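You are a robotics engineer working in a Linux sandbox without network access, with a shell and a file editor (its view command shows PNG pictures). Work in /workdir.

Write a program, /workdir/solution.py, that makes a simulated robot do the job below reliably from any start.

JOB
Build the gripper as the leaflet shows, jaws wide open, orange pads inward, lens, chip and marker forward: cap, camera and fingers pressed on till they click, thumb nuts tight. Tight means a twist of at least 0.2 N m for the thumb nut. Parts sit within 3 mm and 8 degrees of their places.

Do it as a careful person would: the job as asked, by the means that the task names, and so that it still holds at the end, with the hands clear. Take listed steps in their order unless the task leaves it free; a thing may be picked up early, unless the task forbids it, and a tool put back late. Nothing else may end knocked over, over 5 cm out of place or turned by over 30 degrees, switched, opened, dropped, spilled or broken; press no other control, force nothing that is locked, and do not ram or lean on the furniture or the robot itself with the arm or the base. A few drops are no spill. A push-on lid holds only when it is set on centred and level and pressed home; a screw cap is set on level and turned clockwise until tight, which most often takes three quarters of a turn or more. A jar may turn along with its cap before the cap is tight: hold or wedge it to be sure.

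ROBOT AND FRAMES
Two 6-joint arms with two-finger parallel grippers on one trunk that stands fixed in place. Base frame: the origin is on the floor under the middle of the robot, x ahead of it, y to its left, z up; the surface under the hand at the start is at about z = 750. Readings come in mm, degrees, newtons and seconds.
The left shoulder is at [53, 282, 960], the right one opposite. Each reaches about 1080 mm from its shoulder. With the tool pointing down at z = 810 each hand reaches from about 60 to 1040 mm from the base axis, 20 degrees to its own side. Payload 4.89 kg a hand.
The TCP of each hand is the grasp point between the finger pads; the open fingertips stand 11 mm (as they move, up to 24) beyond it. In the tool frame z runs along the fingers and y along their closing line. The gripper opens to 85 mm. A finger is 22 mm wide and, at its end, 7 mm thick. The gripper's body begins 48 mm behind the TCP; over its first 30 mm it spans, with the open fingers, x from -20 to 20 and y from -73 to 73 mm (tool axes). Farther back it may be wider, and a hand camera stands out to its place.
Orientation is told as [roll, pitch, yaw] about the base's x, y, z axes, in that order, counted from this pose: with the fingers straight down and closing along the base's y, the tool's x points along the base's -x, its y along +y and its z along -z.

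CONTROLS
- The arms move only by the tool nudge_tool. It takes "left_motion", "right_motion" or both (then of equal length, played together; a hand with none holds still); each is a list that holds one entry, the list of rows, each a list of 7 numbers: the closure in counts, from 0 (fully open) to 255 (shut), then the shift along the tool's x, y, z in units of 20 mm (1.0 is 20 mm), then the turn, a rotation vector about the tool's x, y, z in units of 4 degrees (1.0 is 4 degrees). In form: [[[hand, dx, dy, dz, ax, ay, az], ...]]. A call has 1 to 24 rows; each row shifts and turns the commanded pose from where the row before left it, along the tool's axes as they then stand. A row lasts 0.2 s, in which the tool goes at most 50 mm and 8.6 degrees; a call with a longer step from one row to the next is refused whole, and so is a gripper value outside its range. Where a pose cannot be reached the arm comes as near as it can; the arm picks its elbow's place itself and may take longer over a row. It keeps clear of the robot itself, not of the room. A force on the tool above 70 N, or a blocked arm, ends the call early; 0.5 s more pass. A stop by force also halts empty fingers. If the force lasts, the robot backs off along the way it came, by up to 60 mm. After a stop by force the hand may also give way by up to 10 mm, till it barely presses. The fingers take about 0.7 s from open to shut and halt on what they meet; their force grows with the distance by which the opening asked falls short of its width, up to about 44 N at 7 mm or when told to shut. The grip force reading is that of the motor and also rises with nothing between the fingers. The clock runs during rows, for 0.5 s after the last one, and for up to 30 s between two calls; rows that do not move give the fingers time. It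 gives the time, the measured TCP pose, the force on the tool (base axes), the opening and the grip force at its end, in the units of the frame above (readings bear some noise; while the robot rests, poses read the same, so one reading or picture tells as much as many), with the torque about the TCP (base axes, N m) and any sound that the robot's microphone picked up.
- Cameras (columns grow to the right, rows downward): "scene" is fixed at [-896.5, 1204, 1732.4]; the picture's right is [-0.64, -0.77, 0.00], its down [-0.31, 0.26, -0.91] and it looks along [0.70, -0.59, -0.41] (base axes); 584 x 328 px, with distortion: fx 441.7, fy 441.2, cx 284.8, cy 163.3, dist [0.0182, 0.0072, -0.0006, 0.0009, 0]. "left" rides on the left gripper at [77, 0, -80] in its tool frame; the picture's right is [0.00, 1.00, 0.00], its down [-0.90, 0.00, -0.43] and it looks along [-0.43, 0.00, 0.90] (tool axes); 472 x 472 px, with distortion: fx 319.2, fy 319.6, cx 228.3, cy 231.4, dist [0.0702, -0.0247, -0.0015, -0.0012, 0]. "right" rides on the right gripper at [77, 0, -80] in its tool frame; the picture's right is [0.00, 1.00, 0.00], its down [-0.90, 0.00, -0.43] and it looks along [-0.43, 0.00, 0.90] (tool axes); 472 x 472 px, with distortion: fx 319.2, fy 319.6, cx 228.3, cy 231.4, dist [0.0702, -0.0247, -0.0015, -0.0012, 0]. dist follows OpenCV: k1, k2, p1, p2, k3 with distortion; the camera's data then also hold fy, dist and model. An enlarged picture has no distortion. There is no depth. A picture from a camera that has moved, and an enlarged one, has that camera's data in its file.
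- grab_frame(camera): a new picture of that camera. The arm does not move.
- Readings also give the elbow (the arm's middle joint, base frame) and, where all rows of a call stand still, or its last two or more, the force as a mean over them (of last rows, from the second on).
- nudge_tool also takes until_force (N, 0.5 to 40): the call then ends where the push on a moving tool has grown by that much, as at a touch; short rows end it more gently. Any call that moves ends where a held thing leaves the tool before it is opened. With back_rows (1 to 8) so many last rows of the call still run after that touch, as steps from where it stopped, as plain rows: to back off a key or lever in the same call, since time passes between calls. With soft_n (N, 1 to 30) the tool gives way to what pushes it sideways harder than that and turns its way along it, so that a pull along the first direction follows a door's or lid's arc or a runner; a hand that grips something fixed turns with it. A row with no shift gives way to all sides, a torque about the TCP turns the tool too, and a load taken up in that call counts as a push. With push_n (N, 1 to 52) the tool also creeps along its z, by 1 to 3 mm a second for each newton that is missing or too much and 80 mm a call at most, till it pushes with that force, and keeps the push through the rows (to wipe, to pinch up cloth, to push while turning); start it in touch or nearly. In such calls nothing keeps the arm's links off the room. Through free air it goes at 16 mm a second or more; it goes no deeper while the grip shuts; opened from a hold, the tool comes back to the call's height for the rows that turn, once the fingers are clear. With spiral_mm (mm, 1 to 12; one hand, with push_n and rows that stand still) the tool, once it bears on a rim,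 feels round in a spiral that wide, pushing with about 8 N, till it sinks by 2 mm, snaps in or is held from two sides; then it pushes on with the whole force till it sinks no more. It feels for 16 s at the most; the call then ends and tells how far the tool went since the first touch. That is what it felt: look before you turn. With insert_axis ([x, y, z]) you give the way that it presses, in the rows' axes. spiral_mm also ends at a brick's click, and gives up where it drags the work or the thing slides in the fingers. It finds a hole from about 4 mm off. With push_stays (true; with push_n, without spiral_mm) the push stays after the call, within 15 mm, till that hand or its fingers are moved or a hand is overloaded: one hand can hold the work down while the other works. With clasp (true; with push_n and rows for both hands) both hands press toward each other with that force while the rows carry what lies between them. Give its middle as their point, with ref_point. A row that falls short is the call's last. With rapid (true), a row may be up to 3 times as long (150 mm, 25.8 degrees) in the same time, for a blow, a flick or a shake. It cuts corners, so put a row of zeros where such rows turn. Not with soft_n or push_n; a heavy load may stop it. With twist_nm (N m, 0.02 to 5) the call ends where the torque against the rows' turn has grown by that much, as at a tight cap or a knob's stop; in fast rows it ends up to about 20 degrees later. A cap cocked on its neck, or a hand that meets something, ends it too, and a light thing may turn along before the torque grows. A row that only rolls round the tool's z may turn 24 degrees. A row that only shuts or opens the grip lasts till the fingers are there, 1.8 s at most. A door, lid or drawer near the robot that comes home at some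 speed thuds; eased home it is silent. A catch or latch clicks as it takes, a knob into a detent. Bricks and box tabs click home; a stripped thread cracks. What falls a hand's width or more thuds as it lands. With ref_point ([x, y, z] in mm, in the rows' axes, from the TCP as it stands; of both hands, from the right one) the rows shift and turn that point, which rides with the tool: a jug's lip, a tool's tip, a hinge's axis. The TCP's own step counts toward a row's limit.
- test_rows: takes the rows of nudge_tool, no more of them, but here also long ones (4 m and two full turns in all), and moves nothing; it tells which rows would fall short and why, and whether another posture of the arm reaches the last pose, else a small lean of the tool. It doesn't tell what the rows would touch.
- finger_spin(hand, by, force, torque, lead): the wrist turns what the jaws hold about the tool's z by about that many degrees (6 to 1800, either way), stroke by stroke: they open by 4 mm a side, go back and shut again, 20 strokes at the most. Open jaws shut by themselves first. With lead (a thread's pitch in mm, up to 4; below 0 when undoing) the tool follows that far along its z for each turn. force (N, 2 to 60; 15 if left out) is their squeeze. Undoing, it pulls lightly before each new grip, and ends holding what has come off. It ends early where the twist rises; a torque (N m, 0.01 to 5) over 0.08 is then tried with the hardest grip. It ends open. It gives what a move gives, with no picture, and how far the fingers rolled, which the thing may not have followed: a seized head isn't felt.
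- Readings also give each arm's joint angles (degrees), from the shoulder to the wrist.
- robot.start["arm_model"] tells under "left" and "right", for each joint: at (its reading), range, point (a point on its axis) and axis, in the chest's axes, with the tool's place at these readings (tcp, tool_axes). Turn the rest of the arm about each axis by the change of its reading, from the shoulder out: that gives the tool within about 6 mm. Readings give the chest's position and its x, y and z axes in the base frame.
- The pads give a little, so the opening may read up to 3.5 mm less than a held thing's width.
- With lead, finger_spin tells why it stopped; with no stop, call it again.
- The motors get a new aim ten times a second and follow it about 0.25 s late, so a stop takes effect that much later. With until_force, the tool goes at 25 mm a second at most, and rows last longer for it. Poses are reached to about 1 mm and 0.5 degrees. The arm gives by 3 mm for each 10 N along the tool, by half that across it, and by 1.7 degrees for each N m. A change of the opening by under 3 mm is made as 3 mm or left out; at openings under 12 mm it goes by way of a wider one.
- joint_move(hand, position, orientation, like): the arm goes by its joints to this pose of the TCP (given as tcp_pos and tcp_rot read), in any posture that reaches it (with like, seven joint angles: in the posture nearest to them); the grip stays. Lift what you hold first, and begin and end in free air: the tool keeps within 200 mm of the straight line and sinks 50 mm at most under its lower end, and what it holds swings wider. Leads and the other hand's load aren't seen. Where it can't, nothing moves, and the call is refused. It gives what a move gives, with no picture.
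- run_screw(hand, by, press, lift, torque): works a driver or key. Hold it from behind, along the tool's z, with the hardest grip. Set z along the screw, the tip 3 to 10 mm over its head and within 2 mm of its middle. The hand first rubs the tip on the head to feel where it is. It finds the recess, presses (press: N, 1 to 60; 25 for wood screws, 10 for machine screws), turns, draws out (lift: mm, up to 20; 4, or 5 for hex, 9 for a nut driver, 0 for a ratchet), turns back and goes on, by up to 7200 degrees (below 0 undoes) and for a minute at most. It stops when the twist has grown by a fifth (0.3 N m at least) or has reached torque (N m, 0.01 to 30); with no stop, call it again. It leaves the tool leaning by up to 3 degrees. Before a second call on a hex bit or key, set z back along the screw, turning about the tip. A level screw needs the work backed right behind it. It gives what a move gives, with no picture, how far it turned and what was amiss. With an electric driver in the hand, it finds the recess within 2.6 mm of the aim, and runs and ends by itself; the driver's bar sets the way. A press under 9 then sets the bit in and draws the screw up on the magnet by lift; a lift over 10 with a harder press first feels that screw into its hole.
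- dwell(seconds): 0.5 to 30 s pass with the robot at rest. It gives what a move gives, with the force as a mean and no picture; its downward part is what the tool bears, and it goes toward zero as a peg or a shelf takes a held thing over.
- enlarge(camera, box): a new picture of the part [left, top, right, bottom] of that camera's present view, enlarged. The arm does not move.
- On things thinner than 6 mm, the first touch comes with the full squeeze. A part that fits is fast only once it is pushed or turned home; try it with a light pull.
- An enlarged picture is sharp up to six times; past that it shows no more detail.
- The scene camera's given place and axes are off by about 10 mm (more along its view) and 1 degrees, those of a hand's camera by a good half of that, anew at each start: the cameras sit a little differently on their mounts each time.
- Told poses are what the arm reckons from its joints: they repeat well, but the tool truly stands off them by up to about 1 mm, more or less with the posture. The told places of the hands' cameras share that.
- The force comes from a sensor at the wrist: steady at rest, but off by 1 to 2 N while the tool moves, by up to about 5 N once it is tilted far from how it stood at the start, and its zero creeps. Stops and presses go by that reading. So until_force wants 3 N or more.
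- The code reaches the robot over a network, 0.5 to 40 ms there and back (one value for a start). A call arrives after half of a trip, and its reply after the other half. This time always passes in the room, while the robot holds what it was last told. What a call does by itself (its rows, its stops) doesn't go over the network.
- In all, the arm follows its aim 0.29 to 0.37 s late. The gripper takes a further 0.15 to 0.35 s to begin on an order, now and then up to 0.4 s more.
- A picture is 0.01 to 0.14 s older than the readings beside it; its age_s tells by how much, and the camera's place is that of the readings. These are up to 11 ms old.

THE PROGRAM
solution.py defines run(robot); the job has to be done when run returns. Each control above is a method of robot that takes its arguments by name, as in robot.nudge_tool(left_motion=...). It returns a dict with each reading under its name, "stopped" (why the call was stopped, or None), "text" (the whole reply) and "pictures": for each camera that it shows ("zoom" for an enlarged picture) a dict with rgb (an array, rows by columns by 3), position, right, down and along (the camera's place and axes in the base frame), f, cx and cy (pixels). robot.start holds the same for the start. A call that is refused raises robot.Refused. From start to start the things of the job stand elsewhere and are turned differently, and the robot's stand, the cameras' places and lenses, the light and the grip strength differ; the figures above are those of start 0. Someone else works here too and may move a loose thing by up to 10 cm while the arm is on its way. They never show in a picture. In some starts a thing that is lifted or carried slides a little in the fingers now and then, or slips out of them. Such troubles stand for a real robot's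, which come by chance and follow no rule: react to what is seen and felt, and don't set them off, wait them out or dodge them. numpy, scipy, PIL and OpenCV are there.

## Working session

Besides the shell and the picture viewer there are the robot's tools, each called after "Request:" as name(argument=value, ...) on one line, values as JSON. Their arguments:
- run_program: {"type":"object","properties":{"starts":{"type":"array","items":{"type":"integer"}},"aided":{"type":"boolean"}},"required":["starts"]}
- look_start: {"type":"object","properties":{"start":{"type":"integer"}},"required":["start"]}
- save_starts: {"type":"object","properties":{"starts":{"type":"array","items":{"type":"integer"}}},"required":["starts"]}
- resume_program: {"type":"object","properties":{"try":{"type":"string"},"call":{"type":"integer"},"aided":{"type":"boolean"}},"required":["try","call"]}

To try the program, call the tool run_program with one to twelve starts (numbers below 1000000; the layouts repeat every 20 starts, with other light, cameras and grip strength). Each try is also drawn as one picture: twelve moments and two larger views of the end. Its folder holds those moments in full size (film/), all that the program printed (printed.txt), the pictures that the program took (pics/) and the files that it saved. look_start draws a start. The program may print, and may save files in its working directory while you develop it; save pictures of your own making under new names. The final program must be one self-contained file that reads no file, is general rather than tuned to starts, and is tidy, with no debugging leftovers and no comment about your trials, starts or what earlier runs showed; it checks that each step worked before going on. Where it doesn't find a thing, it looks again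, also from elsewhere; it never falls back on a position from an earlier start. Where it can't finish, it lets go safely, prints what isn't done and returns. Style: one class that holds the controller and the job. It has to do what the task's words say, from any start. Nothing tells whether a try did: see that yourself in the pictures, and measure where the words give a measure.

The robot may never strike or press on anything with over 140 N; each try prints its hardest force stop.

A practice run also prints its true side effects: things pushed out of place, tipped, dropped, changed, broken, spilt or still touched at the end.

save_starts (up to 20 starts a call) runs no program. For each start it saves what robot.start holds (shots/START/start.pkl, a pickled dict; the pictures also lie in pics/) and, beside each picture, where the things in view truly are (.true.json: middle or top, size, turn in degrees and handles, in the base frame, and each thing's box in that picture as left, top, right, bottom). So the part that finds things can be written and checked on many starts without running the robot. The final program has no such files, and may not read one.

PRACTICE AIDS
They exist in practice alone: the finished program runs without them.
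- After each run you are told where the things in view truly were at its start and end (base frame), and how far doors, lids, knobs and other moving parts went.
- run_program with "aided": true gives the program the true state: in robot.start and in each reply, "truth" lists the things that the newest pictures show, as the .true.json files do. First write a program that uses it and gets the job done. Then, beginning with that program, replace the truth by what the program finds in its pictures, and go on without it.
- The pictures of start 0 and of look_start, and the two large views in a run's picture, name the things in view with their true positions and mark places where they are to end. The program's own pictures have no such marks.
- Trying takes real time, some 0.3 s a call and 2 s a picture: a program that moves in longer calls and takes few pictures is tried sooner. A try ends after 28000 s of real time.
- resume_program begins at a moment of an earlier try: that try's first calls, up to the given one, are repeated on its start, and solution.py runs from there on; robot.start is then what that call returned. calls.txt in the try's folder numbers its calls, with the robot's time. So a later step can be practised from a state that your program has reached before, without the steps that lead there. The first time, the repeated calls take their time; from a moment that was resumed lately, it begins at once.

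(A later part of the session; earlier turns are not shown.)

```bash
cd /workdir && cat src/c_vision.py src/c_vision2.py
```

```text
# ------------------------------------------------------------------ pictures

MOUNT = pose((77, 0, -80), np.array([[0, 1, 0], [-0.9026, 0, -0.4305], [-0.4305, 0, 0.9026]]).T)


def picture(data, mount=MOUNT, shift=(0, 0, 0), white=None):
    """A hand camera's picture without distortion.

    mount is the camera's true pose on the hand, shift the error of the arm's told place
    and white the table's colour in this camera.
    """
    rgb, f, centre = data['rgb'], data['f'], np.array([data['cx'], data['cy']])
    if 'dist' in data:
        lens, ideal = (np.array([[f, 0, centre[0]], [0, fy, centre[1]], [0, 0, 1]]) for fy in (data['fy'], f))
        maps = cv2.initUndistortRectifyMap(lens, np.array(data['dist']), None, ideal, rgb.shape[1::-1], cv2.CV_32F)
        rgb = cv2.remap(rgb, *maps, cv2.INTER_CUBIC, borderMode=cv2.BORDER_REPLICATE)
    u, _, vt = np.linalg.svd(np.array([data['right'], data['down'], data['along']]).T)
    tool = pose(np.add(data['position'], shift), u @ vt) @ inverse(MOUNT)
    return Record(rgb=rgb, f=f, centre=centre, size=np.array(rgb.shape[1::-1]), tool=tool, pose=tool @ mount, hiders=[],
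                  white=white, soft=cv2.GaussianBlur(rgb, (0, 0), 1.0),
                  tone=cv2.GaussianBlur(np.log(rgb.astype(np.float32) + 30), (0, 0), 0.8))


def project(view, points):
    local = (points - view.pose[:3, 3]) @ view.pose[:3, :3]
    return view.centre + view.f * local[..., :2] / np.maximum(local[..., 2:], 1)


def on_level(view, pixels, z):
    """The points at a height that lie behind the pixels."""
    flat = (np.asarray(pixels, float) - view.centre) / view.f
    rays = np.concatenate([flat, np.ones_like(flat[..., :1])], axis=-1) @ view.pose[:3, :3].T
    return view.pose[:3, 3] + rays * (z - view.pose[2, 3]) / rays[..., 2:]


def shows(view, pixels, margin=3):
    return np.all((pixels >= margin) & (pixels <= view.size - 1 - margin), axis=-1)


def sample(image, pixels):
    pixels = pixels.astype(np.float32)
    return cv2.remap(image, pixels[..., 0], pixels[..., 1], cv2.INTER_LINEAR, borderMode=cv2.BORDER_REPLICATE)


def in_sight(view, points, hiders):
    """Which points are in the picture and behind none of the hiders."""
    eye, keep = view.pose[:3, 3], shows(view, project(view, points))
    ray = unit(eye - points)
    for other in list(hiders) + view.hiders:
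        towards = middle_of(other) - points
        near = keep & (np.linalg.norm(towards - ray * dot(towards, ray).clip(0)[:, None], axis=1) < other.form.radius)
        if near.any():
            back = inverse(other.place)
            keep[near] = ~hides(other.form, apply(back, points[near] + 0.5 * ray[near]), apply(back, eye))
    return keep


def edge_steps(view, form, place, reach, hiders, limit):
    """A shape's edges in a picture, each with the steps in tone within reach (mm) of it."""
    points, across, blur = edges_from(form, apply(inverse(place), view.pose[:3, 3]), limit)
    keep = in_sight(view, apply(place, points), hiders)
    if keep.sum() < 8:
        return None
    points, world = points[keep], apply(place, points[keep])
    pixels = project(view, world)
    normals = unit(project(view, world + 0.1 * across[keep] @ place[:3, :3].T) - pixels)
    scale = view.f / apply(inverse(view.pose), world)[:, 2]
    half = int(np.ceil(max(reach * np.median(scale), 2))) + 2
    along = np.arange(-half, half + 1)
    line = pixels[:, None] + along[None, :, None] * normals[:, None]
    profile = sum(sample(view.tone, line + k * normals[:, None, ::-1] * [1, -1]) for k in (-1.3, 0, 1.3)) / 3
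    slope = np.linalg.norm(profile[:, 2:] - profile[:, :-2], axis=2) / 2
    before, here, after = slope[:, :-2], slope[:, 1:-1], slope[:, 2:]
    peaks = np.where((here > before) & (here >= after) & shows(view, line[:, 2:-2], 1), here, 0)
    best = np.argsort(-peaks, axis=1)[:, :4]
    fraction = 0.5 * (before - after) / np.minimum(before - 2 * here + after, -1e-9)
    strength = np.take_along_axis(peaks, best, 1)
    return Record(view=view, points=points, pixels=pixels, normals=normals, scale=scale, strength=strength,
                  steps=along[2:-2][best] + np.take_along_axis(fraction, best, 1).clip(-0.5, 0.5),
                  clear=strength ** 2 / (strength ** 2 + 0.025 ** 2), blur=np.hypot(0.5 / scale, blur[keep]),
                  ways=np.c_[normals, -dot(normals, pixels - view.centre) / view.f] @ view.pose[:3, :3].T)


def matches(edges, world, width):
    """Misfits (mm) of the edge points, moved to world, to their likeliest steps, and how good these are."""
    moved = dot(project(edges.view, world) - edges.pixels, edges.normals)
    misfit = (edges.steps - moved[:, None]) / edges.scale[:, None]
    fitness = edges.clear * np.exp(-0.5 * misfit ** 2 / (width ** 2 + edges.blur[:, None] ** 2))
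    best = np.arange(len(misfit)), (fitness * edges.strength ** 0.3).argmax(1)
    return misfit[best], fitness[best]


def slid(view, form, place, reach):
    """The place, shifted by up to reach (mm), where a shape's edges lie best on those of a picture."""
    edges = edge_steps(view, form, place, 0, (), 600)
    if edges is None:
        return place
    across, along = np.linspace(-reach, reach, 31), np.linspace(-reach, reach, 9)
    shifts = np.array(list(product(across, across, along))) @ view.pose[:3, :3].T
    tone = cv2.GaussianBlur(view.tone.mean(2), (0, 0), 1.0)
    slopes, scores = np.dstack([cv2.Sobel(tone, cv2.CV_32F, 1 - k, k) / 8 for k in (0, 1)]), []
    for some in np.array_split(shifts, 31):
        pixels = project(view, apply(place, edges.points) + some[:, None])
        power = dot(sample(slopes, pixels), edges.normals) ** 2
        scores.extend(np.sum(shows(view, pixels) * power / (power + 0.015 ** 2), axis=1))
    return pose(shifts[np.argmax(scores)]) @ place


def refine(views, form, place, widths, hiders=(), trust=(30, 30), play=0.2, limit=400, frame=np.eye(4)):
    """Fits a shape's edges to pictures, in rounds that allow the given misfits (mm).

    trust is how far the first place may be off (mm and degrees, or six such along the
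    axes of frame), play how far each camera's place may be. The score runs from 0 to 1.
    """
    spread = np.repeat(trust, 6 // len(trust)) * np.repeat([1, np.pi / 180], 3)
    axes = np.kron(np.eye(2), frame[:3, :3])
    prior = np.diag(np.full(6 + 3 * len(views), play ** -2.0))
    prior[:6, :6] = axes @ np.diag(spread ** -2.0) @ axes.T
    first, shifts, found = place, np.zeros((len(views), 3)), []
    for width in widths:
        found = [(i, edge_steps(view, form, place, 2 * width + 0.7, hiders, limit)) for i, view in enumerate(views)]
        found = [(i, edges) for i, edges in found if edges]
        for _ in range(3):
            middle = apply(place, form.middle)
            normal, pull = prior.copy(), -prior @ np.r_[change(first, place, form.middle), shifts.ravel()]
            for i, edges in found:
                world = apply(place, edges.points)
                misfit, fitness = matches(edges, world + shifts[i], width)
                weight = 25 / len(world) * fitness / (width ** 2 + edges.blur ** 2)
                slopes = np.c_[edges.ways, np.cross(world - middle, edges.ways), edges.ways]
                index = np.r_[0:6, 6 + 3 * i:9 + 3 * i]
                normal[np.ix_(index, index)] += slopes.T @ (slopes * weight[:, None])
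                pull[index] += slopes.T @ (weight * misfit)
            step = np.linalg.solve(normal, pull)
            place, shifts = nudged(place, step[:6], middle), shifts + step[6:].reshape(-1, 3)
    fitness = [matches(edges, apply(place, edges.points) + shifts[i], 0.25)[1] for i, edges in found]
    return Record(place=place, score=np.concatenate(fitness).mean() if fitness else 0.0)


def hand_eye(views, fits, place):
    """The camera's pose on the hand, and the pose of a thing that it was fitted to from several sides."""
    seen = [inverse(view.pose) @ fit.place for view, fit in zip(views, fits)]
    weights = np.repeat([1 / 0.4, 1 / np.radians(0.08)], 3)

    def misfits(x):
        mount, thing = nudged(MOUNT, x[:6]), nudged(place, x[6:])
        return np.concatenate([weights * change(thing, view.tool @ mount @ one, 50 * UP) for view, one in zip(views, seen)])

    best = least_squares(misfits, np.zeros(12), x_scale=np.tile(1 / weights, 2), loss='soft_l1').x
    return nudged(MOUNT, best[:6]), nudged(place, best[6:])


def calibration(views, form, rough):
    """Calibrates a camera on pictures of the body, whose front and back the rough place may confuse."""
    turned_fits = [[refine([view], form, slid(view, form, rough @ half, 30), (3, 2, 1, 0.5, 0.3), play=0.001, limit=800)
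                    for view in views] for half in HALVES]
    fits = max(turned_fits, key=lambda fits: sum(fit.score for fit in fits))
    good = sorted(range(len(views)), key=lambda k: -fits[k].score)[:max(3, sum(fit.score > 0.5 for fit in fits))]
    mount, place = hand_eye([views[k] for k in good], [fits[k] for k in good], fits[good[0]].place)
    for widths in (3, 1.5, 0.8, 0.4), (0.8, 0.4, 0.2, 0.15):
        for view in views:
            view.pose = view.tool @ mount
        fits = [refine([view], form, place, widths, play=0.001, limit=1500) for view in views]
        mount, place = hand_eye(views, fits, place)
    return Record(mount=mount, place=place, score=min(refine([view], form, place, (0.2,), trust=(0.3, 0.1)).score for view in views))


# ------------------------------------------------------------------ finding things

TABLE = 750.0
CELL = 0.75

# A colour: log(R / G) and log(B / G) against the table, how far these vary, and the range of log brightness.
PALETTE = {
    'red': (0.79, -0.02, 0.22, 0.15, -2.0, -0.1), 'orange': (0.58, -0.68, 0.18, 0.2, -2.0, -0.1),
    'gold': (0.1, -0.58, 0.12, 0.2, -1.8, 0.6), 'yellow': (0.14, -0.82, 0.1, 0.3, -2.1, 0.4),
    'green': (-0.48, -0.22, 0.25, 0.13, -2.5, 0.1), 'blue': (-0.4, 0.53, 0.16, 0.15, -2.0, 0.0),
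    'black': (-0.06, 0.07, 0.1, 0.1, -4.0, -1.05), 'grey': (-0.07, 0.09, 0.045, 0.045, -1.8, -0.2),
    'steel': (-0.06, 0.055, 0.06, 0.05, -1.2, 0.6), 'beige': (-0.01, -0.07, 0.045, 0.04, -1.3, 0.3),
    'white': (-0.02, 0.0, 0.06, 0.06, -1.1, 0.4), 'mat': (-0.13, 0.1, 0.04, 0.05, -1.05, -0.4),
    'print': (-0.01, 0.0, 0.06, 0.06, -3.0, 0.2)}


def table_colour(views):
    """The log colour of the table, which makes up most of what is bright in the pictures."""
    logs = np.log(np.vstack([cv2.blur(view.rgb, (5, 5))[::6, ::6].reshape(-1, 3) for view in views]) + 8.0)
    return np.median(logs[logs.mean(1) > np.percentile(logs.mean(1), 85) - 0.15], axis=0)


def likeness(rgb, white, colour):
    """How well pixels agree with a colour of the palette, from 0 to 1. A burnt-out channel may be brighter than it reads."""
    red, blue, red_spread, blue_spread, darkest, lightest = PALETTE[colour]
    levels = np.log(rgb + np.float32(8)) - np.float32(white + (red, 0, blue))
    burnt = (np.minimum(rgb, rgb[..., 1:2]) > 236) & (rgb[..., 2:] < 236)
    r, g, b = np.moveaxis(np.where(burnt, levels.max(-1, keepdims=True), levels), -1, 0)
    light = (np.log(rgb + np.float32(8)) - np.float32(white)).mean(-1)
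    return np.exp(-0.5 * (((r - g) / red_spread) ** 2 + ((b - g) / blue_spread) ** 2
                          + ((light - light.clip(darkest, lightest)) / 0.12) ** 2))


def face_score(views, form, place, hiders=()):
    """How well the pictures show a shape's faces at a place: in their colours and free of other edges."""
    alike, plain = [np.zeros(1)], [np.ones(3)]
    for view in views:
        eye = apply(inverse(place), view.pose[:3, 3])
        points, colours = faces_from(form, eye, 300)
        keep = in_sight(view, apply(place, points), hiders)
        if keep.any():
            pixels, colours = project(view, apply(place, points[keep])), colours[keep]
            rgb = sample(view.soft, pixels[None])[0]
            alike += [likeness(rgb[colours == colour], view.white, colour) for colour in set(colours)]
            scale = view.f / np.linalg.norm(eye - form.middle)
            apart = cKDTree(project(view, apply(place, edges_from(form, eye, 1500)[0]))).query(pixels)[0]
            around = sample(view.tone, pixels[:, None] + ring(1.0, 4))[(apart > 1.8 + 0.9 * scale) & (colours != 'print')]
            plain.append(1 / (1 + (np.linalg.norm(around[:, :2] - around[:, 2:], axis=(1, 2)) / 0.14) ** 4))
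    return np.sqrt(np.concatenate(alike).mean() * max(0.2, np.concatenate(plain).mean()))


def ground_plan(view, middle, half):
    """A picture laid out on a level square, as maps of its edges, by direction, and of its colours."""
    axis = np.arange(-half, half, CELL)
    x, y = np.meshgrid(middle[0] + axis, middle[1] + axis)
    pixels = project(view, np.stack([x, y, np.full_like(x, middle[2])], axis=-1))
    shown = shows(view, pixels)
    tone = cv2.GaussianBlur(sample(view.tone, pixels), (0, 0), 0.7)
    along_x, along_y = (cv2.Sobel(tone, cv2.CV_32F, *order) / 8 for order in ((1, 0), (0, 1)))
    cosine, sine = dot(along_x, along_x) - dot(along_y, along_y), 2 * dot(along_x, along_y)
    power = np.hypot(cosine, sine)
    maps = {k: shown * (cosine * np.cos(k * np.pi / 4) + sine * np.sin(k * np.pi / 4)).clip(0) ** 2 / (power ** 2 + 0.04 ** 4)
            for k in range(8)}
    rgb = sample(view.soft, pixels)
    maps.update({colour: shown * likeness(rgb, view.white, colour) for colour in PALETTE})
    return Record(view=view, corner=np.array([x[0, 0], y[0, 0], middle[2]]), stacks={},
                  maps={key: np.uint8(255 * layer) for key, layer in maps.items()})


@lru_cache(None)
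def templates(name):
    """For each way of lying: the part's edges and colours as seen from above, in all turns."""
    part, out = kind(name), []
    form = part.form
    stride = int(np.clip(round(form.radius / 10), 2, 6))
    for up in part.rests:
        lying = aligning(up, UP)
        eye = form.middle + 300 * up
        (edge, across, _), (face, colours) = edges_from(form, eye, 4000), faces_from(form, eye, 1000)
        centre = np.r_[apply(lying, face).mean(0)[:2], apply(lying, form.corners)[:, 2].min()]
        lying = pose(-centre) @ lying
        key = 'orange' if 'orange' in colours else colours[np.linalg.norm(apply(lying, face)[:, :2], axis=1).argmin()]
        some_edges, some_faces = thinned(np.arange(len(edge)), 64), thinned(np.arange(len(face)), 32)
        period = 360 / sum(angle(same[:3, :3] @ up, up) < 1 for same in part.symmetries)
        count = int(np.ceil(np.radians(period) * form.radius / (1.2 * stride * CELL)))
        poses = [turned('z', period * k / count) @ lying for k in range(count)]
        points = np.array([apply(turn, np.vstack([edge[some_edges], face[some_faces]])) for turn in poses])
        ways = np.array([across[some_edges] @ turn[:3, :3].T for turn in poses])
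        layers = np.c_[np.round(np.arctan2(ways[..., 1], ways[..., 0]) * 8 / np.pi).astype(int) % 8,
                       np.tile([8 + list(PALETTE).index(colour) for colour in colours[some_faces]], (count, 1))]
        out.append(Record(poses=poses, points=points, layers=layers, edges=len(some_edges), key=key, stride=stride))
    return out


def guesses(plan, name, within=np.inf, count=5):
    """Likely places of a kind of part in a ground plan, no farther than so much from its middle, with scores."""
    out, margin = [], 40
    for template in templates(name):
        stride, step = template.stride, template.stride * CELL
        if stride not in plan.stacks:
            spread = np.ones((stride + 1 | 1,) * 2, np.uint8)
            layers = [layer if key in PALETTE else cv2.dilate(layer, spread) for key, layer in plan.maps.items()]
            plan.stacks[stride] = np.pad(np.array(layers)[:, ::stride, ::stride], [(0, 0)] + [(margin, margin)] * 2)
        stack = plan.stacks[stride]
        size = stack.shape[1]
        near = np.ones((int(14 / step) | 1,) * 2, np.uint8)
        cells = np.argwhere(cv2.dilate(stack[list(plan.maps).index(template.key)], near) > 130)[:, ::-1]
        cells = cells[np.linalg.norm(cells - size / 2, axis=1) * step < within]
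        if not len(cells):
            continue
        eye, heights = plan.view.pose[:3, 3], template.points[0, :, 2] + TABLE + 4
        spots = plan.corner[:2] + (cells - margin) * step
        growth = (eye[2] - plan.corner[2]) / (eye[2] - heights)
        parallax = np.round((spots - eye[:2])[:, None] * (growth[:, None] - 1) / step).astype(np.int32)
        starts = ((cells[:, None] + parallax) @ [1, size]).astype(np.int32)
        offsets = np.round(template.points[..., :2] * growth[:, None] / step).astype(int) @ [1, size] + template.layers * size ** 2
        scores = np.zeros((len(offsets), len(cells)))
        for k, offset in enumerate(offsets.astype(np.int32)):
            n = template.edges
            colour = stack.take(starts[:, n:] + offset[n:], mode='clip').mean(1) / 255
            fair = np.flatnonzero(colour > 0.3)
            scores[k, fair] = np.sqrt(colour[fair]) * stack.take(starts[fair, :n] + offset[:n], mode='clip').mean(1) / 255
        for _ in range(count):
            k, best = np.unravel_index(scores.argmax(), scores.shape)
            if scores[k, best] > 0.2:
                out.append((scores[k, best], pose((*spots[best], TABLE + 4)) @ template.poses[k]))
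            alike = np.linalg.norm(template.points[..., :2] - template.points[k, :, :2], axis=2).mean(1) < 0.25 * kind(name).form.radius
            scores[np.ix_(alike, np.linalg.norm(spots - spots[best], axis=1) < 6)] = 0
    return sorted(out, key=lambda guess: -guess[0])



def appraised(views, name, place, widths, hiders=(), mats=None, **options):
    """A part fitted to pictures, with a merit that counts its edges and faces and, given the mats, how it rests."""
    form = kind(name).form
    fit = refine(views, form, place, widths, hiders, **options)
    merit = fit.score * face_score(views, form, fit.place, hiders)
    if mats is not None:
        merit *= 1 if len(views) > 1 or kind(name).fixed else 0.5
        least, most = (height_over_floor(apply(fit.place, form.edges.point), mats, grown) for grown in (3, -3))
        merit /= 1 + (np.clip(0, least, most) / 8) ** 2
        merit *= 1 - 0.15 * (np.argmin(angle(kind(name).rests, fit.place[2, :3])) >= kind(name).usual)
    return Record(name=name, form=form, place=fit.place, merit=merit)


def overlap(a, b):
    """The share of the smaller thing that lies on the other, seen from above."""
    if np.linalg.norm((middle_of(a) - middle_of(b))[:2]) > a.form.radius + b.form.radius:
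        return 0.0
    hulls = [cv2.convexHull(np.float32(apply(thing.place, thing.form.corners)[:, :2])) for thing in (a, b)]
    return cv2.intersectConvexConvex(*hulls)[0] / min(map(cv2.contourArea, hulls))


def nearest(name, place, wanted):
    """Of the poses in which a part looks the same, the one that is nearest to a wanted one."""
    best = max((place @ same for same in kind(name).symmetries), key=lambda other: np.sum(other[:3, :3] * wanted[:3, :3]))
    if kind(name).round:
        best[:3, :3] = aligning(wanted[:3, 2], best[:3, 2])[:3, :3] @ wanted[:3, :3]
    return best


def mismatch(name, place, wanted):
    return gap(nearest(name, place, wanted), wanted, kind(name).form.middle)


def height_over_floor(points, mats, grown=0):
    """How far the lowest of the points lies above the table or the mat under it."""
    floor = np.full(len(points), TABLE)
    for mat in mats:
        floor[np.abs(apply(inverse(mat.place), points)[:, :2]).max(1) < 120 + grown] += 8
    return (points[:, 2] - floor).min()


def rested(form, place, mats):
    return lifted(place, -height_over_floor(apply(place, form.edges.point), mats))


def sharpest(views, point):
    """The three views, each from another place, that show a point best."""
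    best = []
    for view in sorted(views, key=lambda view: np.linalg.norm(view.pose[:3, 3] - point) / view.f):
        if shows(view, project(view, point), 12) and all(gap(view.pose, other.pose)[0] > 10 for other in best):
            best.append(view)
    return best[:3]


def find(name, plans, views, mats=(), within=np.inf, tries=6, hiders=(), taken=(), wanted=0):
    """The best fits of a kind of part to the views, from guesses in the ground plans that lie on nothing taken.

    The search goes on beyond so many tries while fewer good fits than wanted have turned up.
    """
    form, fits, good, tried = kind(name).form, [], [], []
    trust = (10, 10, 0.5, 0.1, 0.1, 10) if kind(name).fixed else (6, 15)
    for _, place in sorted((guess for plan in plans for guess in guesses(plan, name, within)), key=lambda guess: -guess[0]):
        if len(tried) >= (tries if len(good) >= wanted else 70):
            break
        guess = Record(form=form, place=rested(form, place, mats))
        if (any(overlap(guess, other) > 0.6 for other in list(taken) + good * (len(tried) >= tries))
                or any(np.all(np.less(mismatch(name, guess.place, other), (5, 20))) for other in tried)):
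            continue
        tried.append(guess.place)
        fit = appraised(sharpest(views, middle_of(guess)), name, guess.place, (2.5, 1.5, 1, 0.6, 0.4), hiders, mats,
                        trust=trust, play=0.4, limit=250)
        fits.append(fit)
        if fit.merit > 0.4 and all(overlap(fit, other) < 0.4 for other in good):
            good.append(fit)
    return sorted(fits, key=lambda fit: -fit.merit)


def shared_points(a, b):
    """The points above the table that two pictures share, from their features."""
    finder = cv2.SIFT_create()
    (keys_a, looks_a), (keys_b, looks_b) = (finder.detectAndCompute(view.rgb, None) for view in (a, b))
    if min(len(keys_a), len(keys_b)) < 2:
        return np.zeros((0, 3))
    pairs = [best for best, second in cv2.BFMatcher().knnMatch(looks_a, looks_b, k=2) if best.distance < 0.8 * second.distance]
    eye_a, eye_b = a.pose[:3, 3], b.pose[:3, 3]
    ray_a = unit(on_level(a, np.reshape([keys_a[pair.queryIdx].pt for pair in pairs], (-1, 2)), TABLE) - eye_a)
    ray_b = unit(on_level(b, np.reshape([keys_b[pair.trainIdx].pt for pair in pairs], (-1, 2)), TABLE) - eye_b)
    normal = np.cross(ray_a, ray_b)
    met = eye_a + ray_a * (dot(np.cross(eye_b - eye_a, ray_b), normal) / (dot(normal, normal) + 1e-9))[:, None]
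    return met[(np.abs(unit(normal) @ (eye_b - eye_a)) < 3) & (np.abs(met[:, 2] - TABLE - 200) < 180)]


def leaflet_board(views):
    """The leaning board with the leaflet, as an obstacle, or None."""
    points = np.vstack([shared_points(a, b) for a, b in zip(views, views[1:])])
    if len(points) < 30:
        return None
    a, b, c = points[np.random.default_rng(0).integers(len(points), size=(3, 500))]
    normals = unit(np.cross(b - a, c - a))
    on_plane = (np.abs(points @ normals.T - dot(normals, a)) < 4) & (np.abs(normals[:, 0]) > 0.5)
    points = points[on_plane[:, on_plane.sum(0).argmax()]]
    if len(points) < 30:
        return None
    middle = points.mean(0)
    back = np.linalg.svd(points - middle)[2][2]
    back *= np.sign(back[0])
    side = unit(np.cross(UP, back))
    place = pose(middle, np.c_[back, side, np.cross(back, side)])
    local = np.sort(apply(inverse(place), points), axis=0)
    form = shape([box(0, 120, local[1, 1] - 40, local[-2, 1] + 40, (TABLE - 5 - middle[2]) / place[2, 2], local[-2, 2] + 40)], spacing=40)
    return Record(name='leaflet', form=form, place=place)



def outlines(view, things, mats, margin):
    """A mask over the things in a picture and along the rims of the mats, wider than these by a margin in pixels."""
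    mask = np.zeros(view.tone.shape[:2], np.uint8)
    for thing in things + view.hiders:
        cv2.fillConvexPoly(mask, cv2.convexHull(np.int32(project(view, apply(thing.place, thing.form.corners)))), 1)
    for mat, z in product(mats, (0, 4, 8)):
        rim = np.c_[ring(120 * 2 ** 0.5, 8)[1::2], np.full(4, z)]
        cv2.polylines(mask, [np.int32(project(view, apply(mat.place, rim)))], True, 1)
    return cv2.dilate(mask, np.ones((int(2 * margin) | 1,) * 2, np.uint8))


def strays(views, things, mats):
    """The spots on the table and the mats where the pictures show something small that is none of the things, with scores."""
    floor = np.stack(np.meshgrid(np.arange(330.0, 950), np.arange(-650.0, 650), TABLE + 8), axis=-1)[:, :, 0]
    edges, seen = np.zeros((2, *floor.shape[:2]), np.float32)
    for view in views:
        scale, pixels = view.f / (view.pose[2, 3] - TABLE), project(view, floor)
        tone = cv2.GaussianBlur(sample(view.tone, pixels), (0, 0), np.sqrt(max(0.1, 2.5 - 0.8 / scale ** 2)))
        power = sum(dot(slope, slope) for slope in (cv2.Sobel(tone, cv2.CV_32F, k, 1 - k) / 8 for k in (0, 1)))
        unknown = shows(view, pixels) & (sample(outlines(view, things, mats, 2.5 * scale), pixels) == 0)
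        edges += unknown * power / (power + 0.04 ** 2)
        seen += unknown
    busy = cv2.GaussianBlur(edges / np.maximum(seen, 2), (0, 0), 5)
    lone = busy - np.max([np.roll(busy, way, (0, 1)) + np.roll(busy, -way, (0, 1)) for way in ring(25, 24)[:12].astype(int)], axis=0) / 2
    peaks = (lone == cv2.dilate(lone, np.ones((31, 31), np.uint8))) & (lone > 0.1)
    return list(zip(floor[peaks], lone[peaks]))
```

```bash
cd /workdir && cat src/d_robot.py
```

```text
# ------------------------------------------------------------------ the robot

HANDS = 'left', 'right'
DOWN = np.diag([-1.0, 1.0, -1.0])


def fingertips(width):
    """How far the fingertips stand beyond the TCP at an opening."""
    return np.sqrt(57.5 ** 2 - (width / 2 - 5.7) ** 2) - 33


def upright(position, yaw):
    """A tool pose with the fingers straight down; at yaw 0 the camera is on the robot's side."""
    return pose(position) @ turned('z', yaw) @ pose(turn=DOWN)


def tilt_of(tool):
    return angle(tool[:3, 2], -UP)


def drawn_back(tool, distance):
    return tool @ pose(-distance * UP)


def jaws(tool, width):
    """The robot's two fingers, as things."""
    return [Record(form=jaw_shape(), place=tool @ half @ pose((0, width / 2, fingertips(width)))) for half in HALVES]


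@lru_cache(None)
def hand_points(width):
    """Points over the hand at an opening, in the tool frame, and the room that each should be left."""
    jaw, palm = jaw_shape(), palm_shape()
    skin = np.vstack([jaw.edges.point[::2], jaw.faces.point[::2]])
    skin = skin[(skin[:, 2] > -15) | (np.arange(len(skin)) % 4 == 0)]
    points = np.vstack([apply(finger.place, np.vstack([skin, jaw.corners])) for finger in jaws(np.eye(4), width)]
                       + [palm.edges.point[::2], palm.faces.point[::2]])
    return points, np.clip(-0.06 * points[:, 2], 0, 15)


def clearance(points, margins, things):
    """The least room between points and things. The table and the mats may come 2 mm nearer."""
    least = (points[:, 2] - margins).min() - TABLE + 2
    for thing in things:
        offsets = points - middle_of(thing)
        near = np.einsum('ij,ij->i', offsets, offsets) < (thing.form.radius + 25) ** 2
        if near.any():
            room = distance(thing.form, apply(inverse(thing.place), points[near])) - margins[near]
            least = min(least, room.min() + 2 * (thing.name == 'mat'))
    return least


def room_for(tool, width, things):
    points, margins = hand_points(round(width))
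    return clearance(apply(tool, points), margins, things)


@lru_cache(None)
def grasps(name):
    """Ways to hold a kind of part, the best first, each with the tool's pose in the part's frame."""
    out = []
    for rank, (point, line, width) in enumerate(HOLDS[name]):
        pointing = np.array([1.0, 0, 0]) if line[2] else -UP
        frame = pose(point, np.c_[np.cross(line, pointing), line, pointing])
        for lean, depth, half in product(np.arange(-180, 180, 7.5), (8, 6, 4, 2, 0, -1.5), HALVES):
            tool = frame @ turned('y', lean) @ half @ pose(UP * (depth - fingertips(width)))
            out.append(Record(tool=tool, width=width, cost=0.5 * rank + 0.04 * (8 - depth) ** 2))
    return sorted(out, key=lambda grasp: grasp.cost)


def fits_hand(name, grasp):
    """Whether nothing of a part but the faces that are gripped is in the hand's way."""
    return distance(kind(name).form, apply(grasp.tool, hand_points(np.ceil(grasp.width) + 2)[0])).min() > 0.6


class Assembler:
    def __init__(self, robot):
        self.robot, self.reply, self.clicked = robot, robot.start, False
        self.fixtures, self.loose, self.leads, self.false_leads, self.built = [], [], [], [], {}
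        self.arms = {hand: self.arm_from(robot.start, hand) for hand in HANDS}
        for hand, arm in self.arms.items():
            arm.lens = robot.start['pictures'][hand]
            arm.aim = picture(arm.lens).tool
            arm.bias = np.array(robot.start[hand + '_tcp_pos']) - arm.aim[:3, 3]

    # -------------------------------------------------------------- moving

    @staticmethod
    def arm_from(start, hand):
        """An arm's measures, and what is known of the pose that it has been told to hold."""
        model = start['arm_model'][hand]
        points = np.array(model['point']) @ np.array(start['chest axes']) + start['chest position']
        across = np.array(model['axis'][1])
        flat = points - np.outer(points @ across, across)
        return Record(base=np.r_[points[0, :2], points[1, 2]], offset=(points[6] - points[0]) @ across,
                      span=np.linalg.norm(flat[3] - flat[1]) + np.linalg.norm(flat[4] - flat[3]),
                      doubt=np.diag([0.3] * 3 + [0.003] * 3) ** 2, mount=MOUNT, shift=np.zeros(3), white=None, grip=0, load=None)

    def wrist(self, hand, position, pointing):
        """The way that the tool's x has in the middle of the last joint's range, and the reach to spare."""
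        arm = self.arms[hand]
        centre = position - 242 * pointing - arm.base
        bearing = np.arctan2(centre[1], centre[0]) - np.arcsin(np.clip(arm.offset / np.hypot(*centre[:2]), -1, 1))
        across = np.array([-np.sin(bearing), np.cos(bearing), 0])
        axis = unit(np.cross(pointing, across))
        return -axis, arm.span - np.linalg.norm(centre - arm.offset * across - 100 * axis)

    def posture(self, hand, tool):
        """The last joint's angle at a tool pose, and the reach to spare."""
        middle, spare = self.wrist(hand, tool[:3, 3], tool[:3, 2])
        return np.degrees(np.arctan2(-middle @ tool[:3, 1], middle @ tool[:3, 0])), spare

    def reaches(self, hand, tool):
        roll, spare = self.posture(hand, tool)
        return abs(roll) < 168 and spare > 12

    def between(self, hand, start, end, share):
        """A pose on the straight way between two, with the last joint kept within its range."""
        position = start[:3, 3] + share * (end[:3, 3] - start[:3, 3])
        pointing = unit(start[:3, 2] + share * (end[:3, 2] - start[:3, 2]))
        if gap(start, end)[1] < 8:
            return nudged(start, share * change(start, end))
        roll = (1 - share) * self.posture(hand, start)[0] + share * self.posture(hand, end)[0]
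        middle = self.wrist(hand, position, pointing)[0]
        return pose(position, np.c_[middle, np.cross(pointing, middle), pointing]) @ turned('z', roll)

    def way(self, hand, goals, pace):
        """The poses, row by row, that lead through the goals at a pace in mm a row."""
        poses = [self.arms[hand].aim]
        for goal in goals:
            start = poses[-1]
            probes = [self.between(hand, start, goal, share) for share in np.linspace(0, 1, 9)]
            length, turn = 8 * np.max([gap(a, b) for a, b in zip(probes, probes[1:])], axis=0)
            count = int(np.ceil(max(length / pace, turn / 8, 1e-3)))
            poses += [self.between(hand, start, goal, k / count) for k in range(1, count + 1)]
        return poses[1:]

    def move(self, hand, *goals, pace=45, rest=1, **options):
        """Goes through the goals in straight lines; False if the move was stopped."""
        poses = self.way(hand, goals, pace)
        poses += poses[-1:] * rest
        return all(self.play(hand, poses[k:k + 24], **options) for k in range(0, len(poses), 24))

    def play(self, hand, poses, **options):
        """One call of rows. Rows move the commanded pose, so that pose is tracked from them and the readings."""
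        arm = self.arms[hand]
        steps = [inverse(a) @ b for a, b in zip([arm.aim] + poses, poses)]
        rows = [[arm.grip, *(step[:3, 3] / 20).tolist(), *(np.degrees(rotvec(step)) / 4).tolist()] for step in steps]
        self.reply = self.robot.nudge_tool(**{hand + '_motion': [rows]}, **options)
        self.clicked |= 'snap' in str(self.reply.get('heard'))
        carry = np.eye(6)
        carry[:3, 3:] = np.cross(np.eye(3), poses[-1][:3, 3] - arm.aim[:3, 3]).T
        arm.aim, arm.doubt = poses[-1], carry @ arm.doubt @ carry.T + np.diag([0.03] * 3 + [1e-4] * 3) ** 2
        off, turn = gap(arm.aim, self.tool(hand))
        arrived = not self.reply['stopped'] and off < 4 and turn < 2
        self.track(hand, anew=not arrived or 'push_n' in options)
        return arrived

    def tool(self, hand):
        turn = Rotation.from_euler('xyz', self.reply[hand + '_tcp_rot'], degrees=True).as_matrix()
        return pose(self.reply[hand + '_tcp_pos'] - self.arms[hand].bias, turn @ DOWN)

    def track(self, hand, anew):
        arm, noise = self.arms[hand], np.diag([0.45] * 3 + [0.003] * 3) ** 2
        if anew:
            arm.aim, arm.doubt = self.tool(hand), 4 * noise
        else:
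            gain = arm.doubt @ np.linalg.inv(arm.doubt + noise)
            arm.aim, arm.doubt = nudged(arm.aim, gain @ change(arm.aim, self.tool(hand))), arm.doubt - gain @ arm.doubt

    def width(self, hand):
        return self.reply[hand + '_gripper_width']

    def roll(self, hand, degrees, pace=23.9, **options):
        """Turns the tool about its own z, at a pace in degrees a row; False if it was stopped."""
        count = int(np.ceil(abs(degrees) / pace))
        start = self.arms[hand].aim
        self.play(hand, [start @ turned('z', degrees * (k + 1) / count) for k in range(count)], **options)
        return not self.reply['stopped']

    def set_jaws(self, hand, width):
        arm = self.arms[hand]
        arm.grip = int(np.clip(round(3 * (85.1 - width)), 0, 255))
        self.play(hand, [arm.aim])

    def things(self, but=None):
        """All that stands in the room, but one thing."""
        return [thing for thing in self.fixtures + self.loose + list(self.built.values()) if thing is not but]

    def free(self, hand, tool, room):
        """Whether the hand, with what it holds, can be at a pose with so much room around it."""
        things, load = self.things(), self.arms[hand].load
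        return (self.reaches(hand, tool) and room_for(tool, self.width(hand), things) > room
                and (not load or clearance(apply(tool @ load.place, load.form.edges.point[::2]),
                                           np.zeros(len(load.form.edges.point[::2])), things) > room))

    def travel(self, hand, goal):
        """Takes the hand to a pose in free air, over and round what is in the way."""
        start = self.arms[hand].aim
        for rise, back in sorted(product((0, 25, 60, 110, 180, 260), (0, 70, 150)), key=sum):
            top = max(start[2, 3], goal[2, 3]) + rise
            over = [pose((-back, 0, top - end[2, 3])) @ end for end in (start, goal)]
            goals = [end for end, was in zip(over, (start, goal)) if gap(end, was)[0] > 1] + [goal]
            way = [tool for tool in self.way(hand, goals, 20) if min(gap(tool, start)[0], gap(tool, goal)[0]) > 15]
            if all(self.free(hand, tool, 10) for tool in way):
                if not self.move(hand, *goals):
                    raise RuntimeError('the hand was stopped on its way')
                return
        raise RuntimeError('there is no free way for the hand')

    def park(self, hand):
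        side = 1 if hand == 'left' else -1
        goal = upright((500, 520 * side, 1130), 90 * side)
        if gap(self.arms[hand].aim, goal)[0] > 5:
            self.travel(hand, goal)

    def take_turn(self, hand):
        """Makes room for one hand."""
        self.park(HANDS[1 - HANDS.index(hand)])

    # -------------------------------------------------------------- looking

    def look(self, hand, point=None, radius=None):
        """A picture from where the hand is: all of it, or enlarged round a point."""
        arm = self.arms[hand]
        if point is None:
            data = self.robot.grab_frame(camera=hand)['pictures'][hand]
        else:
            whole = arm.lens
            local = apply(inverse(self.tool(hand) @ arm.mount), point)
            size = whole['rgb'].shape[0]
            half = np.clip(whole['f'] * radius * np.linalg.norm(local) / local[2] ** 2, size / 12, size / 2)
            middle = np.clip([whole['cx'], whole['cy']] + whole['f'] * local[:2] / local[2], half, size - half)
            data = self.robot.enlarge(camera=hand, box=np.r_[middle - half, middle + half].tolist())['pictures']['zoom']
        view = picture(data, arm.mount, arm.shift, arm.white)
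        view.hand, view.hiders = hand, jaws(view.tool, self.width(hand))
        arm.bias += 0.2 * (self.tool(hand)[:3, 3] - view.tool[:3, 3])
        return view
```

```bash
cd /workdir && sed -n 1,250p src/e_job.py
```

```text
    def scan(self, variant=0):
        """Pictures of the whole table from above: for each square a wide one and a sharp one."""
        squares = []
        for hand, side, places in (('right', -1, ((500, -450), (740, -450), (740, -225), (500, -225))),
                                   ('left', 1, ((500, 450), (740, 450), (740, 225), (740, 0), (500, 0), (500, 225)))):
            self.take_turn(hand)
            turn = upright((0, 0, 0), side * (90 - 45 * (variant % 3))) @ turned('y', 13)
            for place in np.add(places, 40 * np.sin([1.6 * variant, 2.4 * variant])):
                self.travel(hand, pose(np.r_[place, 1230] - apply(turn, MOUNT[:3, 3])) @ turn)
                squares.append(Record(place=place, wide=self.look(hand), sharp=self.look(hand, (*place, 760), 165)))
        return squares

    def see_leaflet(self):
        """Pictures of the leaflet from the front, from places that lie side by side."""
        views = []
        for y in 110, 0, -110:
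            self.travel('left', upright((520, y, 1150), 0) @ turned('y', -15))
            views.append(self.look('left'))
        return views

    def calibrate(self, hand, rough):
        """Finds how the hand's camera truly sits, from pictures of the body."""
        side, centre = 1 if hand == 'left' else -1, middle_of(rough)
        self.take_turn(hand)
        views = []
        for yaw, tilt in (130, 0), (90, 10), (60, 22), (10, -18), (0, 0), (-50, -15):
            for away, less in product((220, 260, 300), (1, 0.5, 0)):
                turn = upright((0, 0, 0), side * yaw) @ turned('y', tilt * less)
                tool = pose(centre - apply(turn @ MOUNT, away * UP)) @ turn
                if self.free(hand, tool, 35):
                    self.travel(hand, tool)
                    views.append(self.look(hand, centre, 100))
                    break
        found = calibration(views, rough.form, rough.place) if len(views) > 3 else None
        if not found or found.score < 0.45:
            raise RuntimeError('the %s camera could not be calibrated on the body' % hand)
        return found

    def prepare(self, variant):
        """Finds the body, calibrates both cameras on it, and then finds all else."""
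        for hand in HANDS:
            self.move(hand, lifted(self.arms[hand].aim, max(0, 1130 - self.arms[hand].aim[2, 3])))
        squares, front = self.scan(variant), self.see_leaflet()
        views = front + [view for square in squares for view in (square.wide, square.sharp)]
        for hand, arm in self.arms.items():
            arm.white = table_colour([square.sharp for square in squares if square.sharp.hand == hand])
        for view in views:
            view.white = self.arms[view.hand].white
        fits = [fit for square in squares if abs(square.place[1]) < 300
                for fit in find('body', [ground_plan(square.wide, (*square.place, 800), 250)], [square.wide], tries=4)]
        if not fits:
            raise RuntimeError('the body is not in sight')
        body = self.built['body'] = max(fits, key=lambda fit: fit.merit)
        self.fixtures = [board for board in [leaflet_board(front)] if board]
        found = {hand: self.calibrate(hand, body) for hand in HANDS}
        centre = np.r_[np.mean([one.place[:2, 3] for one in found.values()], axis=0), TABLE]
        body.place = pose(centre, found['left'].place[:3, :3])
        for hand, arm in self.arms.items():
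            shift = centre - found[hand].place[:3, 3]
            arm.mount, arm.shift, arm.bias, arm.aim = found[hand].mount, arm.shift + shift, arm.bias - shift, pose(shift) @ arm.aim
            for view in views:
                if view.hand == hand:
                    view.pose = pose(shift) @ view.tool @ arm.mount
        self.fixtures = [board for board in [leaflet_board(front)] if board]
        self.find_mats(squares)
        self.take_stock(squares)

    def find_mats(self, squares):
        views = [view for square in squares for view in (square.wide, square.sharp)]
        plans = [ground_plan(square.wide, (*square.place, TABLE + 8), 330) for square in squares if 150 < abs(square.place[1]) < 300]
        for fit in find('mat', plans, views, tries=8):
            if fit.merit > 0.35 and all(overlap(fit, mat) < 0.05 for mat in self.named('mat')):
                self.fixtures.append(fit)
        if len(self.named('mat')) < 2:
            raise RuntimeError('the mats are not in sight')

    def named(self, name):
        return [thing for thing in self.fixtures + self.loose if thing.name == name]

    def take_stock(self, squares):
        """Finds the parts that are not yet built in, and the stand. Weak finds are kept as leads."""
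        views = [view for square in squares for view in (square.wide, square.sharp)]
        plans = [ground_plan(square.sharp, (*square.place, TABLE + 15), 175) for square in squares]
        mats = self.named('mat')
        wanted = Counter(todo.name for todo in STEPS if todo.label not in self.built)
        wanted['stand'] = 1 - len(self.named('stand'))
        fits = []
        for name in sorted(+wanted, key=lambda name: -kind(name).form.radius):
            taken = [fit for fit in fits if fit.merit > 0.4] + [thing for thing in self.things() if thing.name in ('body', 'leaflet')]
            fits += find(name, plans, views, mats, tries=4 + 4 * wanted[name], taken=taken, wanted=wanted[name])
        self.loose, self.leads = [], []
        for fit in fits:
            beyond = min(np.abs(apply(inverse(mat.place), middle_of(fit))[:2]).max() for mat in mats) - 150
            fit.merit /= 1 + (max(0, beyond) / 150) ** 2
        for fit in sorted(fits, key=lambda fit: -fit.merit * fit.form.radius ** 0.3):
            others = [thing for thing in self.things() if thing.name not in ('mat', 'stand', 'rails')]
            same = [other for other in self.leads + self.false_leads + self.named('stand') if other.name == fit.name]
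            if fit.merit < 0.06 or any(overlap(fit, other) > 0.4 for other in others + same):
                continue
            if wanted[fit.name] > 0 and fit.merit > 0.2:
                wanted[fit.name] -= 1
                (self.fixtures if fit.name == 'stand' else self.loose).append(fit)
            else:
                self.leads.append(fit)
        for card in self.named('tile') + self.named('card'):
            rails = Record(name='rails', form=rails_shape(), place=card.place)
            if angle(card.place[:3, 2], UP) < 10 and all(overlap(rails, other) < 0.1 for other in self.named('rails')):
                self.fixtures.append(rails)

    def close_views(self, hand, point, radius):
        """Three near pictures of a point: one from above and two from the sides."""
        arm, rays = self.arms[hand], np.array([(-0.12, 0, 1), (-0.5, 0.42, 1), (-0.5, -0.42, 1)])
        roll = self.posture(hand, arm.aim)[0]
        turns_near = sorted((upright(point, yaw) for yaw in range(0, 360, 20)),
                            key=lambda turn: abs(self.posture(hand, turn)[0] - 0.7 * roll))
        for height, turn in product((190, 240, 300), turns_near):
            tools = [turn @ pose(-height * ray - arm.mount[:3, 3]) for ray in rays]
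            if all(self.free(hand, tool, 20) for tool in tools):
                views = []
                for tool in tools:
                    self.travel(hand, tool)
                    views.append(self.look(hand, point, radius))
                return views
        raise RuntimeError('there is no room to look from near')

    def inspect(self, hand, part):
        """Looks at a loose part from near and puts its place right; False if it is not there."""
        point, mats = middle_of(part), self.named('mat')
        radius = max(50, part.form.radius + 25)
        views = self.close_views(hand, point, radius)
        hiders = [other for other in self.things(part) if other.name != 'mat' and (other.name == 'rails' or overlap(part, other) < 0.4)]
        floor = mats if overlap(part, self.built['body']) < 0.5 else None
        fits = find(part.name, [ground_plan(views[0], point, radius + 20)], views, mats, 25, 10, hiders)
        fits = [appraised(views, part.name, fit.place, (1.2, 0.8, 0.4, 0.25, 0.2), hiders, floor, trust=(4, 10)) for fit in fits[:3] + [part]]
        best = max(fits, key=lambda fit: fit.merit)
        others = [appraised(views, part.name, best.place @ slip, (2, 1.2, 0.8, 0.4, 0.25, 0.2), hiders, floor, trust=(4, 10)) for slip in LOOK_ALIKES.get(part.name, [])]
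        best = max([best] + others, key=lambda fit: fit.merit)
        self.note('inspect', part.name, [round(f.merit, 2) for f in fits], [round(f.merit, 2) for f in others], best.place[:3, 3], angle(best.place[:3, 2], UP), 'floor', height_over_floor(apply(best.place, best.form.edges.point), mats), views=views, items=[best])
        if best.merit > 0.32:
            part.place, part.merit = best.place, best.merit
        return best.merit > 0.32

    def locate(self, name):
        """A loose part of a kind, seen from near, and the hand on its side."""
        for variant in range(4):
            parts = sorted(self.named(name), key=lambda part: (not hasattr(part, 'handled'), angle(part.place[:3, 2], UP) // 30, -part.merit))
            for part in parts + [lead for lead in self.leads if lead.name == name][:5]:
                hand = 'left' if middle_of(part)[1] > self.built['body'].place[1, 3] / 2 else 'right'
                self.take_turn(hand)
                self.set_jaws(hand, 85)
                there = self.inspect(hand, part)
                self.loose, self.leads = ([other for other in group if other is not part] for group in (self.loose, self.leads))
                if there:
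                    self.loose.append(part)
                    return part, hand
                if part.merit < 0.35:
                    self.false_leads.append(part)
            self.take_stock(self.scan(variant))
        raise LookupError('no %s is in sight' % name)

    # -------------------------------------------------------------- planning

    def easiest(self, hand, tools, width, things):
        """Of the poses for a grasp, the one that suits the arm and leaves the hand most room, or None."""
        best = None
        efforts = [(tilt_of(tool) / 40) ** 2 + (self.posture(hand, tool)[0] / 150) ** 2 for tool in tools]
        for effort, tool in sorted(zip(efforts, tools), key=lambda pair: pair[0]):
            if best and effort >= best.cost or tilt_of(tool) > 62:
                continue
            if self.reaches(hand, tool) and self.reaches(hand, drawn_back(tool, 45)) and room_for(tool, width, things) > 2.9 - 1.9:
                for opening in width + 11, width + 6:
                    room = min(room_for(drawn_back(tool, back), opening, things) for back in (0, 20))
                    cost = effort + (opening < width + 11) + 0.8 * max(0, 4 - room) ** 2
                    if room > 1 and height_over_floor(apply(tool, hand_points(round(width))[0]), self.named('mat')) > 0.9 and (not best or cost < best.cost):
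                        best = Record(tool=tool, opening=opening, cost=cost)
        return best

    def lying(self, part):
        """A part's place as it is to be gripped: level if it nearly is, and a round part with its y level."""
        place, middle = part.place, middle_of(part)
        for way in np.vstack([place[:3, :3].T, -place[:3, :3].T]):
            if angle(way, UP) < 3:
                place = pose(middle) @ aligning(way, UP) @ pose(-middle) @ place
        if kind(part.name).round and 1 < angle(place[:3, 2], UP) < 179:
            level = unit(np.cross(UP, place[:3, 2]))
            place = pose(place[:3, 3], np.c_[np.cross(level, place[:3, 2]), level, place[:3, 2]])
        return place

    def transfer(self, hand, part, goals, lean):
        """The best grasp that serves where a part lies and at one of the goals, leaning there by no more than so much."""
        things, symmetries, best = self.things(part), kind(part.name).symmetries, None
        places = [self.lying(part) @ same for same in symmetries]
        for grasp in grasps(part.name):
            if best and grasp.cost >= best.cost:
                break
            picks = [tool for tool in (place @ grasp.tool for place in places) if tilt_of(tool) < 62 and abs(tool[2, 1]) < 0.75]
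            puts = [tool for tool in (goal @ grasp.tool for goal in goals) if tilt_of(tool) < lean]
            if picks and puts and fits_hand(part.name, grasp):
                pick = self.easiest(hand, picks, grasp.width, things)
                put = pick and self.easiest(hand, puts, grasp.width, things)
                if put and (not best or grasp.cost + pick.cost + put.cost < best.cost):
                    best = Record(grasp=grasp, pick=pick, put=put, cost=grasp.cost + pick.cost + put.cost)
        return best

    def seat(self, todo):
        carrier = self.built.get(todo.carrier) or self.named(todo.carrier)[0]
        return carrier.place @ todo.seat

    def seats(self, todo):
        """The poses that a part may have in its seat as it is let go."""
        seat = lifted(self.seat(todo), todo.early)
        return [seat @ same for same in (turns(4) if todo is PARKING else kind(todo.name).symmetries)]

    def resting_places(self, hand, part, up, mat):
        """Poses on free spots of a mat in which a part has one of its ways up."""
        mats, shoulder = self.named('mat'), self.arms[hand].base
        others = np.vstack([apply(thing.place, thing.form.edges.point[::5]) for thing in self.things(part) if thing.name != 'mat'])
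        reach = 95 - 0.6 * part.form.radius
        spots = apply(mat.place, [(x, y, 8) for x, y in product(np.linspace(-reach, reach, 7), repeat=2)])
        room = cKDTree(others[:, :2]).query(spots[:, :2])[0] - part.form.radius
        appeal = np.minimum(room, 60) - 0.05 * np.linalg.norm(spots - middle_of(part), axis=1) - 0.05 * np.abs(spots[:, 0] - 600)
        places = []
        for best in np.argsort(-appeal):
            if len(places) < 24 and room[best] > 12 and all(np.linalg.norm(spots[best, :2] - place[:2, 3]) > 70 for place in places):
                lying = aligning(up, UP) @ pose(-part.form.middle)
                towards = np.degrees(np.arctan2(*(shoulder - spots[best])[1::-1]) - np.arctan2(*lying[1::-1, 2]))
                yaws = range(0, 360, 45) if up[2] > 0.9 else (towards - 30, towards, towards + 30)
                places += [lifted(rested(part.form, pose(spots[best]) @ turned('z', yaw) @ lying, mats), 2) for yaw in yaws]
        return places

    def plan(self, hand, part, todo):
        """The next move for a part: to its seat if one grasp serves, else to where it can be gripped anew."""
        plan = self.transfer(hand, part, self.seats(todo), 5)
        if plan:
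            plan.todo = todo
            return plan
        if part.name == 'camera' and self.named('stand'):
            plan = self.transfer(hand, part, self.seats(PARKING), 55)
            if plan:
                plan.todo = PARKING
                return plan
        now_up = self.lying(part)[2, :3]
        side = np.array(max(SIDES, key=lambda way: now_up @ way), float)
        mats = sorted(self.named('mat'), key=lambda mat: np.linalg.norm(middle_of(mat) - middle_of(part)))
        for up, mat in product(([] if part.name == 'camera' else [UP]) + [side], mats):
            plan = self.transfer(hand, part, self.resting_places(hand, part, up, mat), 62)
            if plan:
                plan.todo = None
                return plan
        raise RuntimeError('no grasp of the %s is free' % part.name)
```

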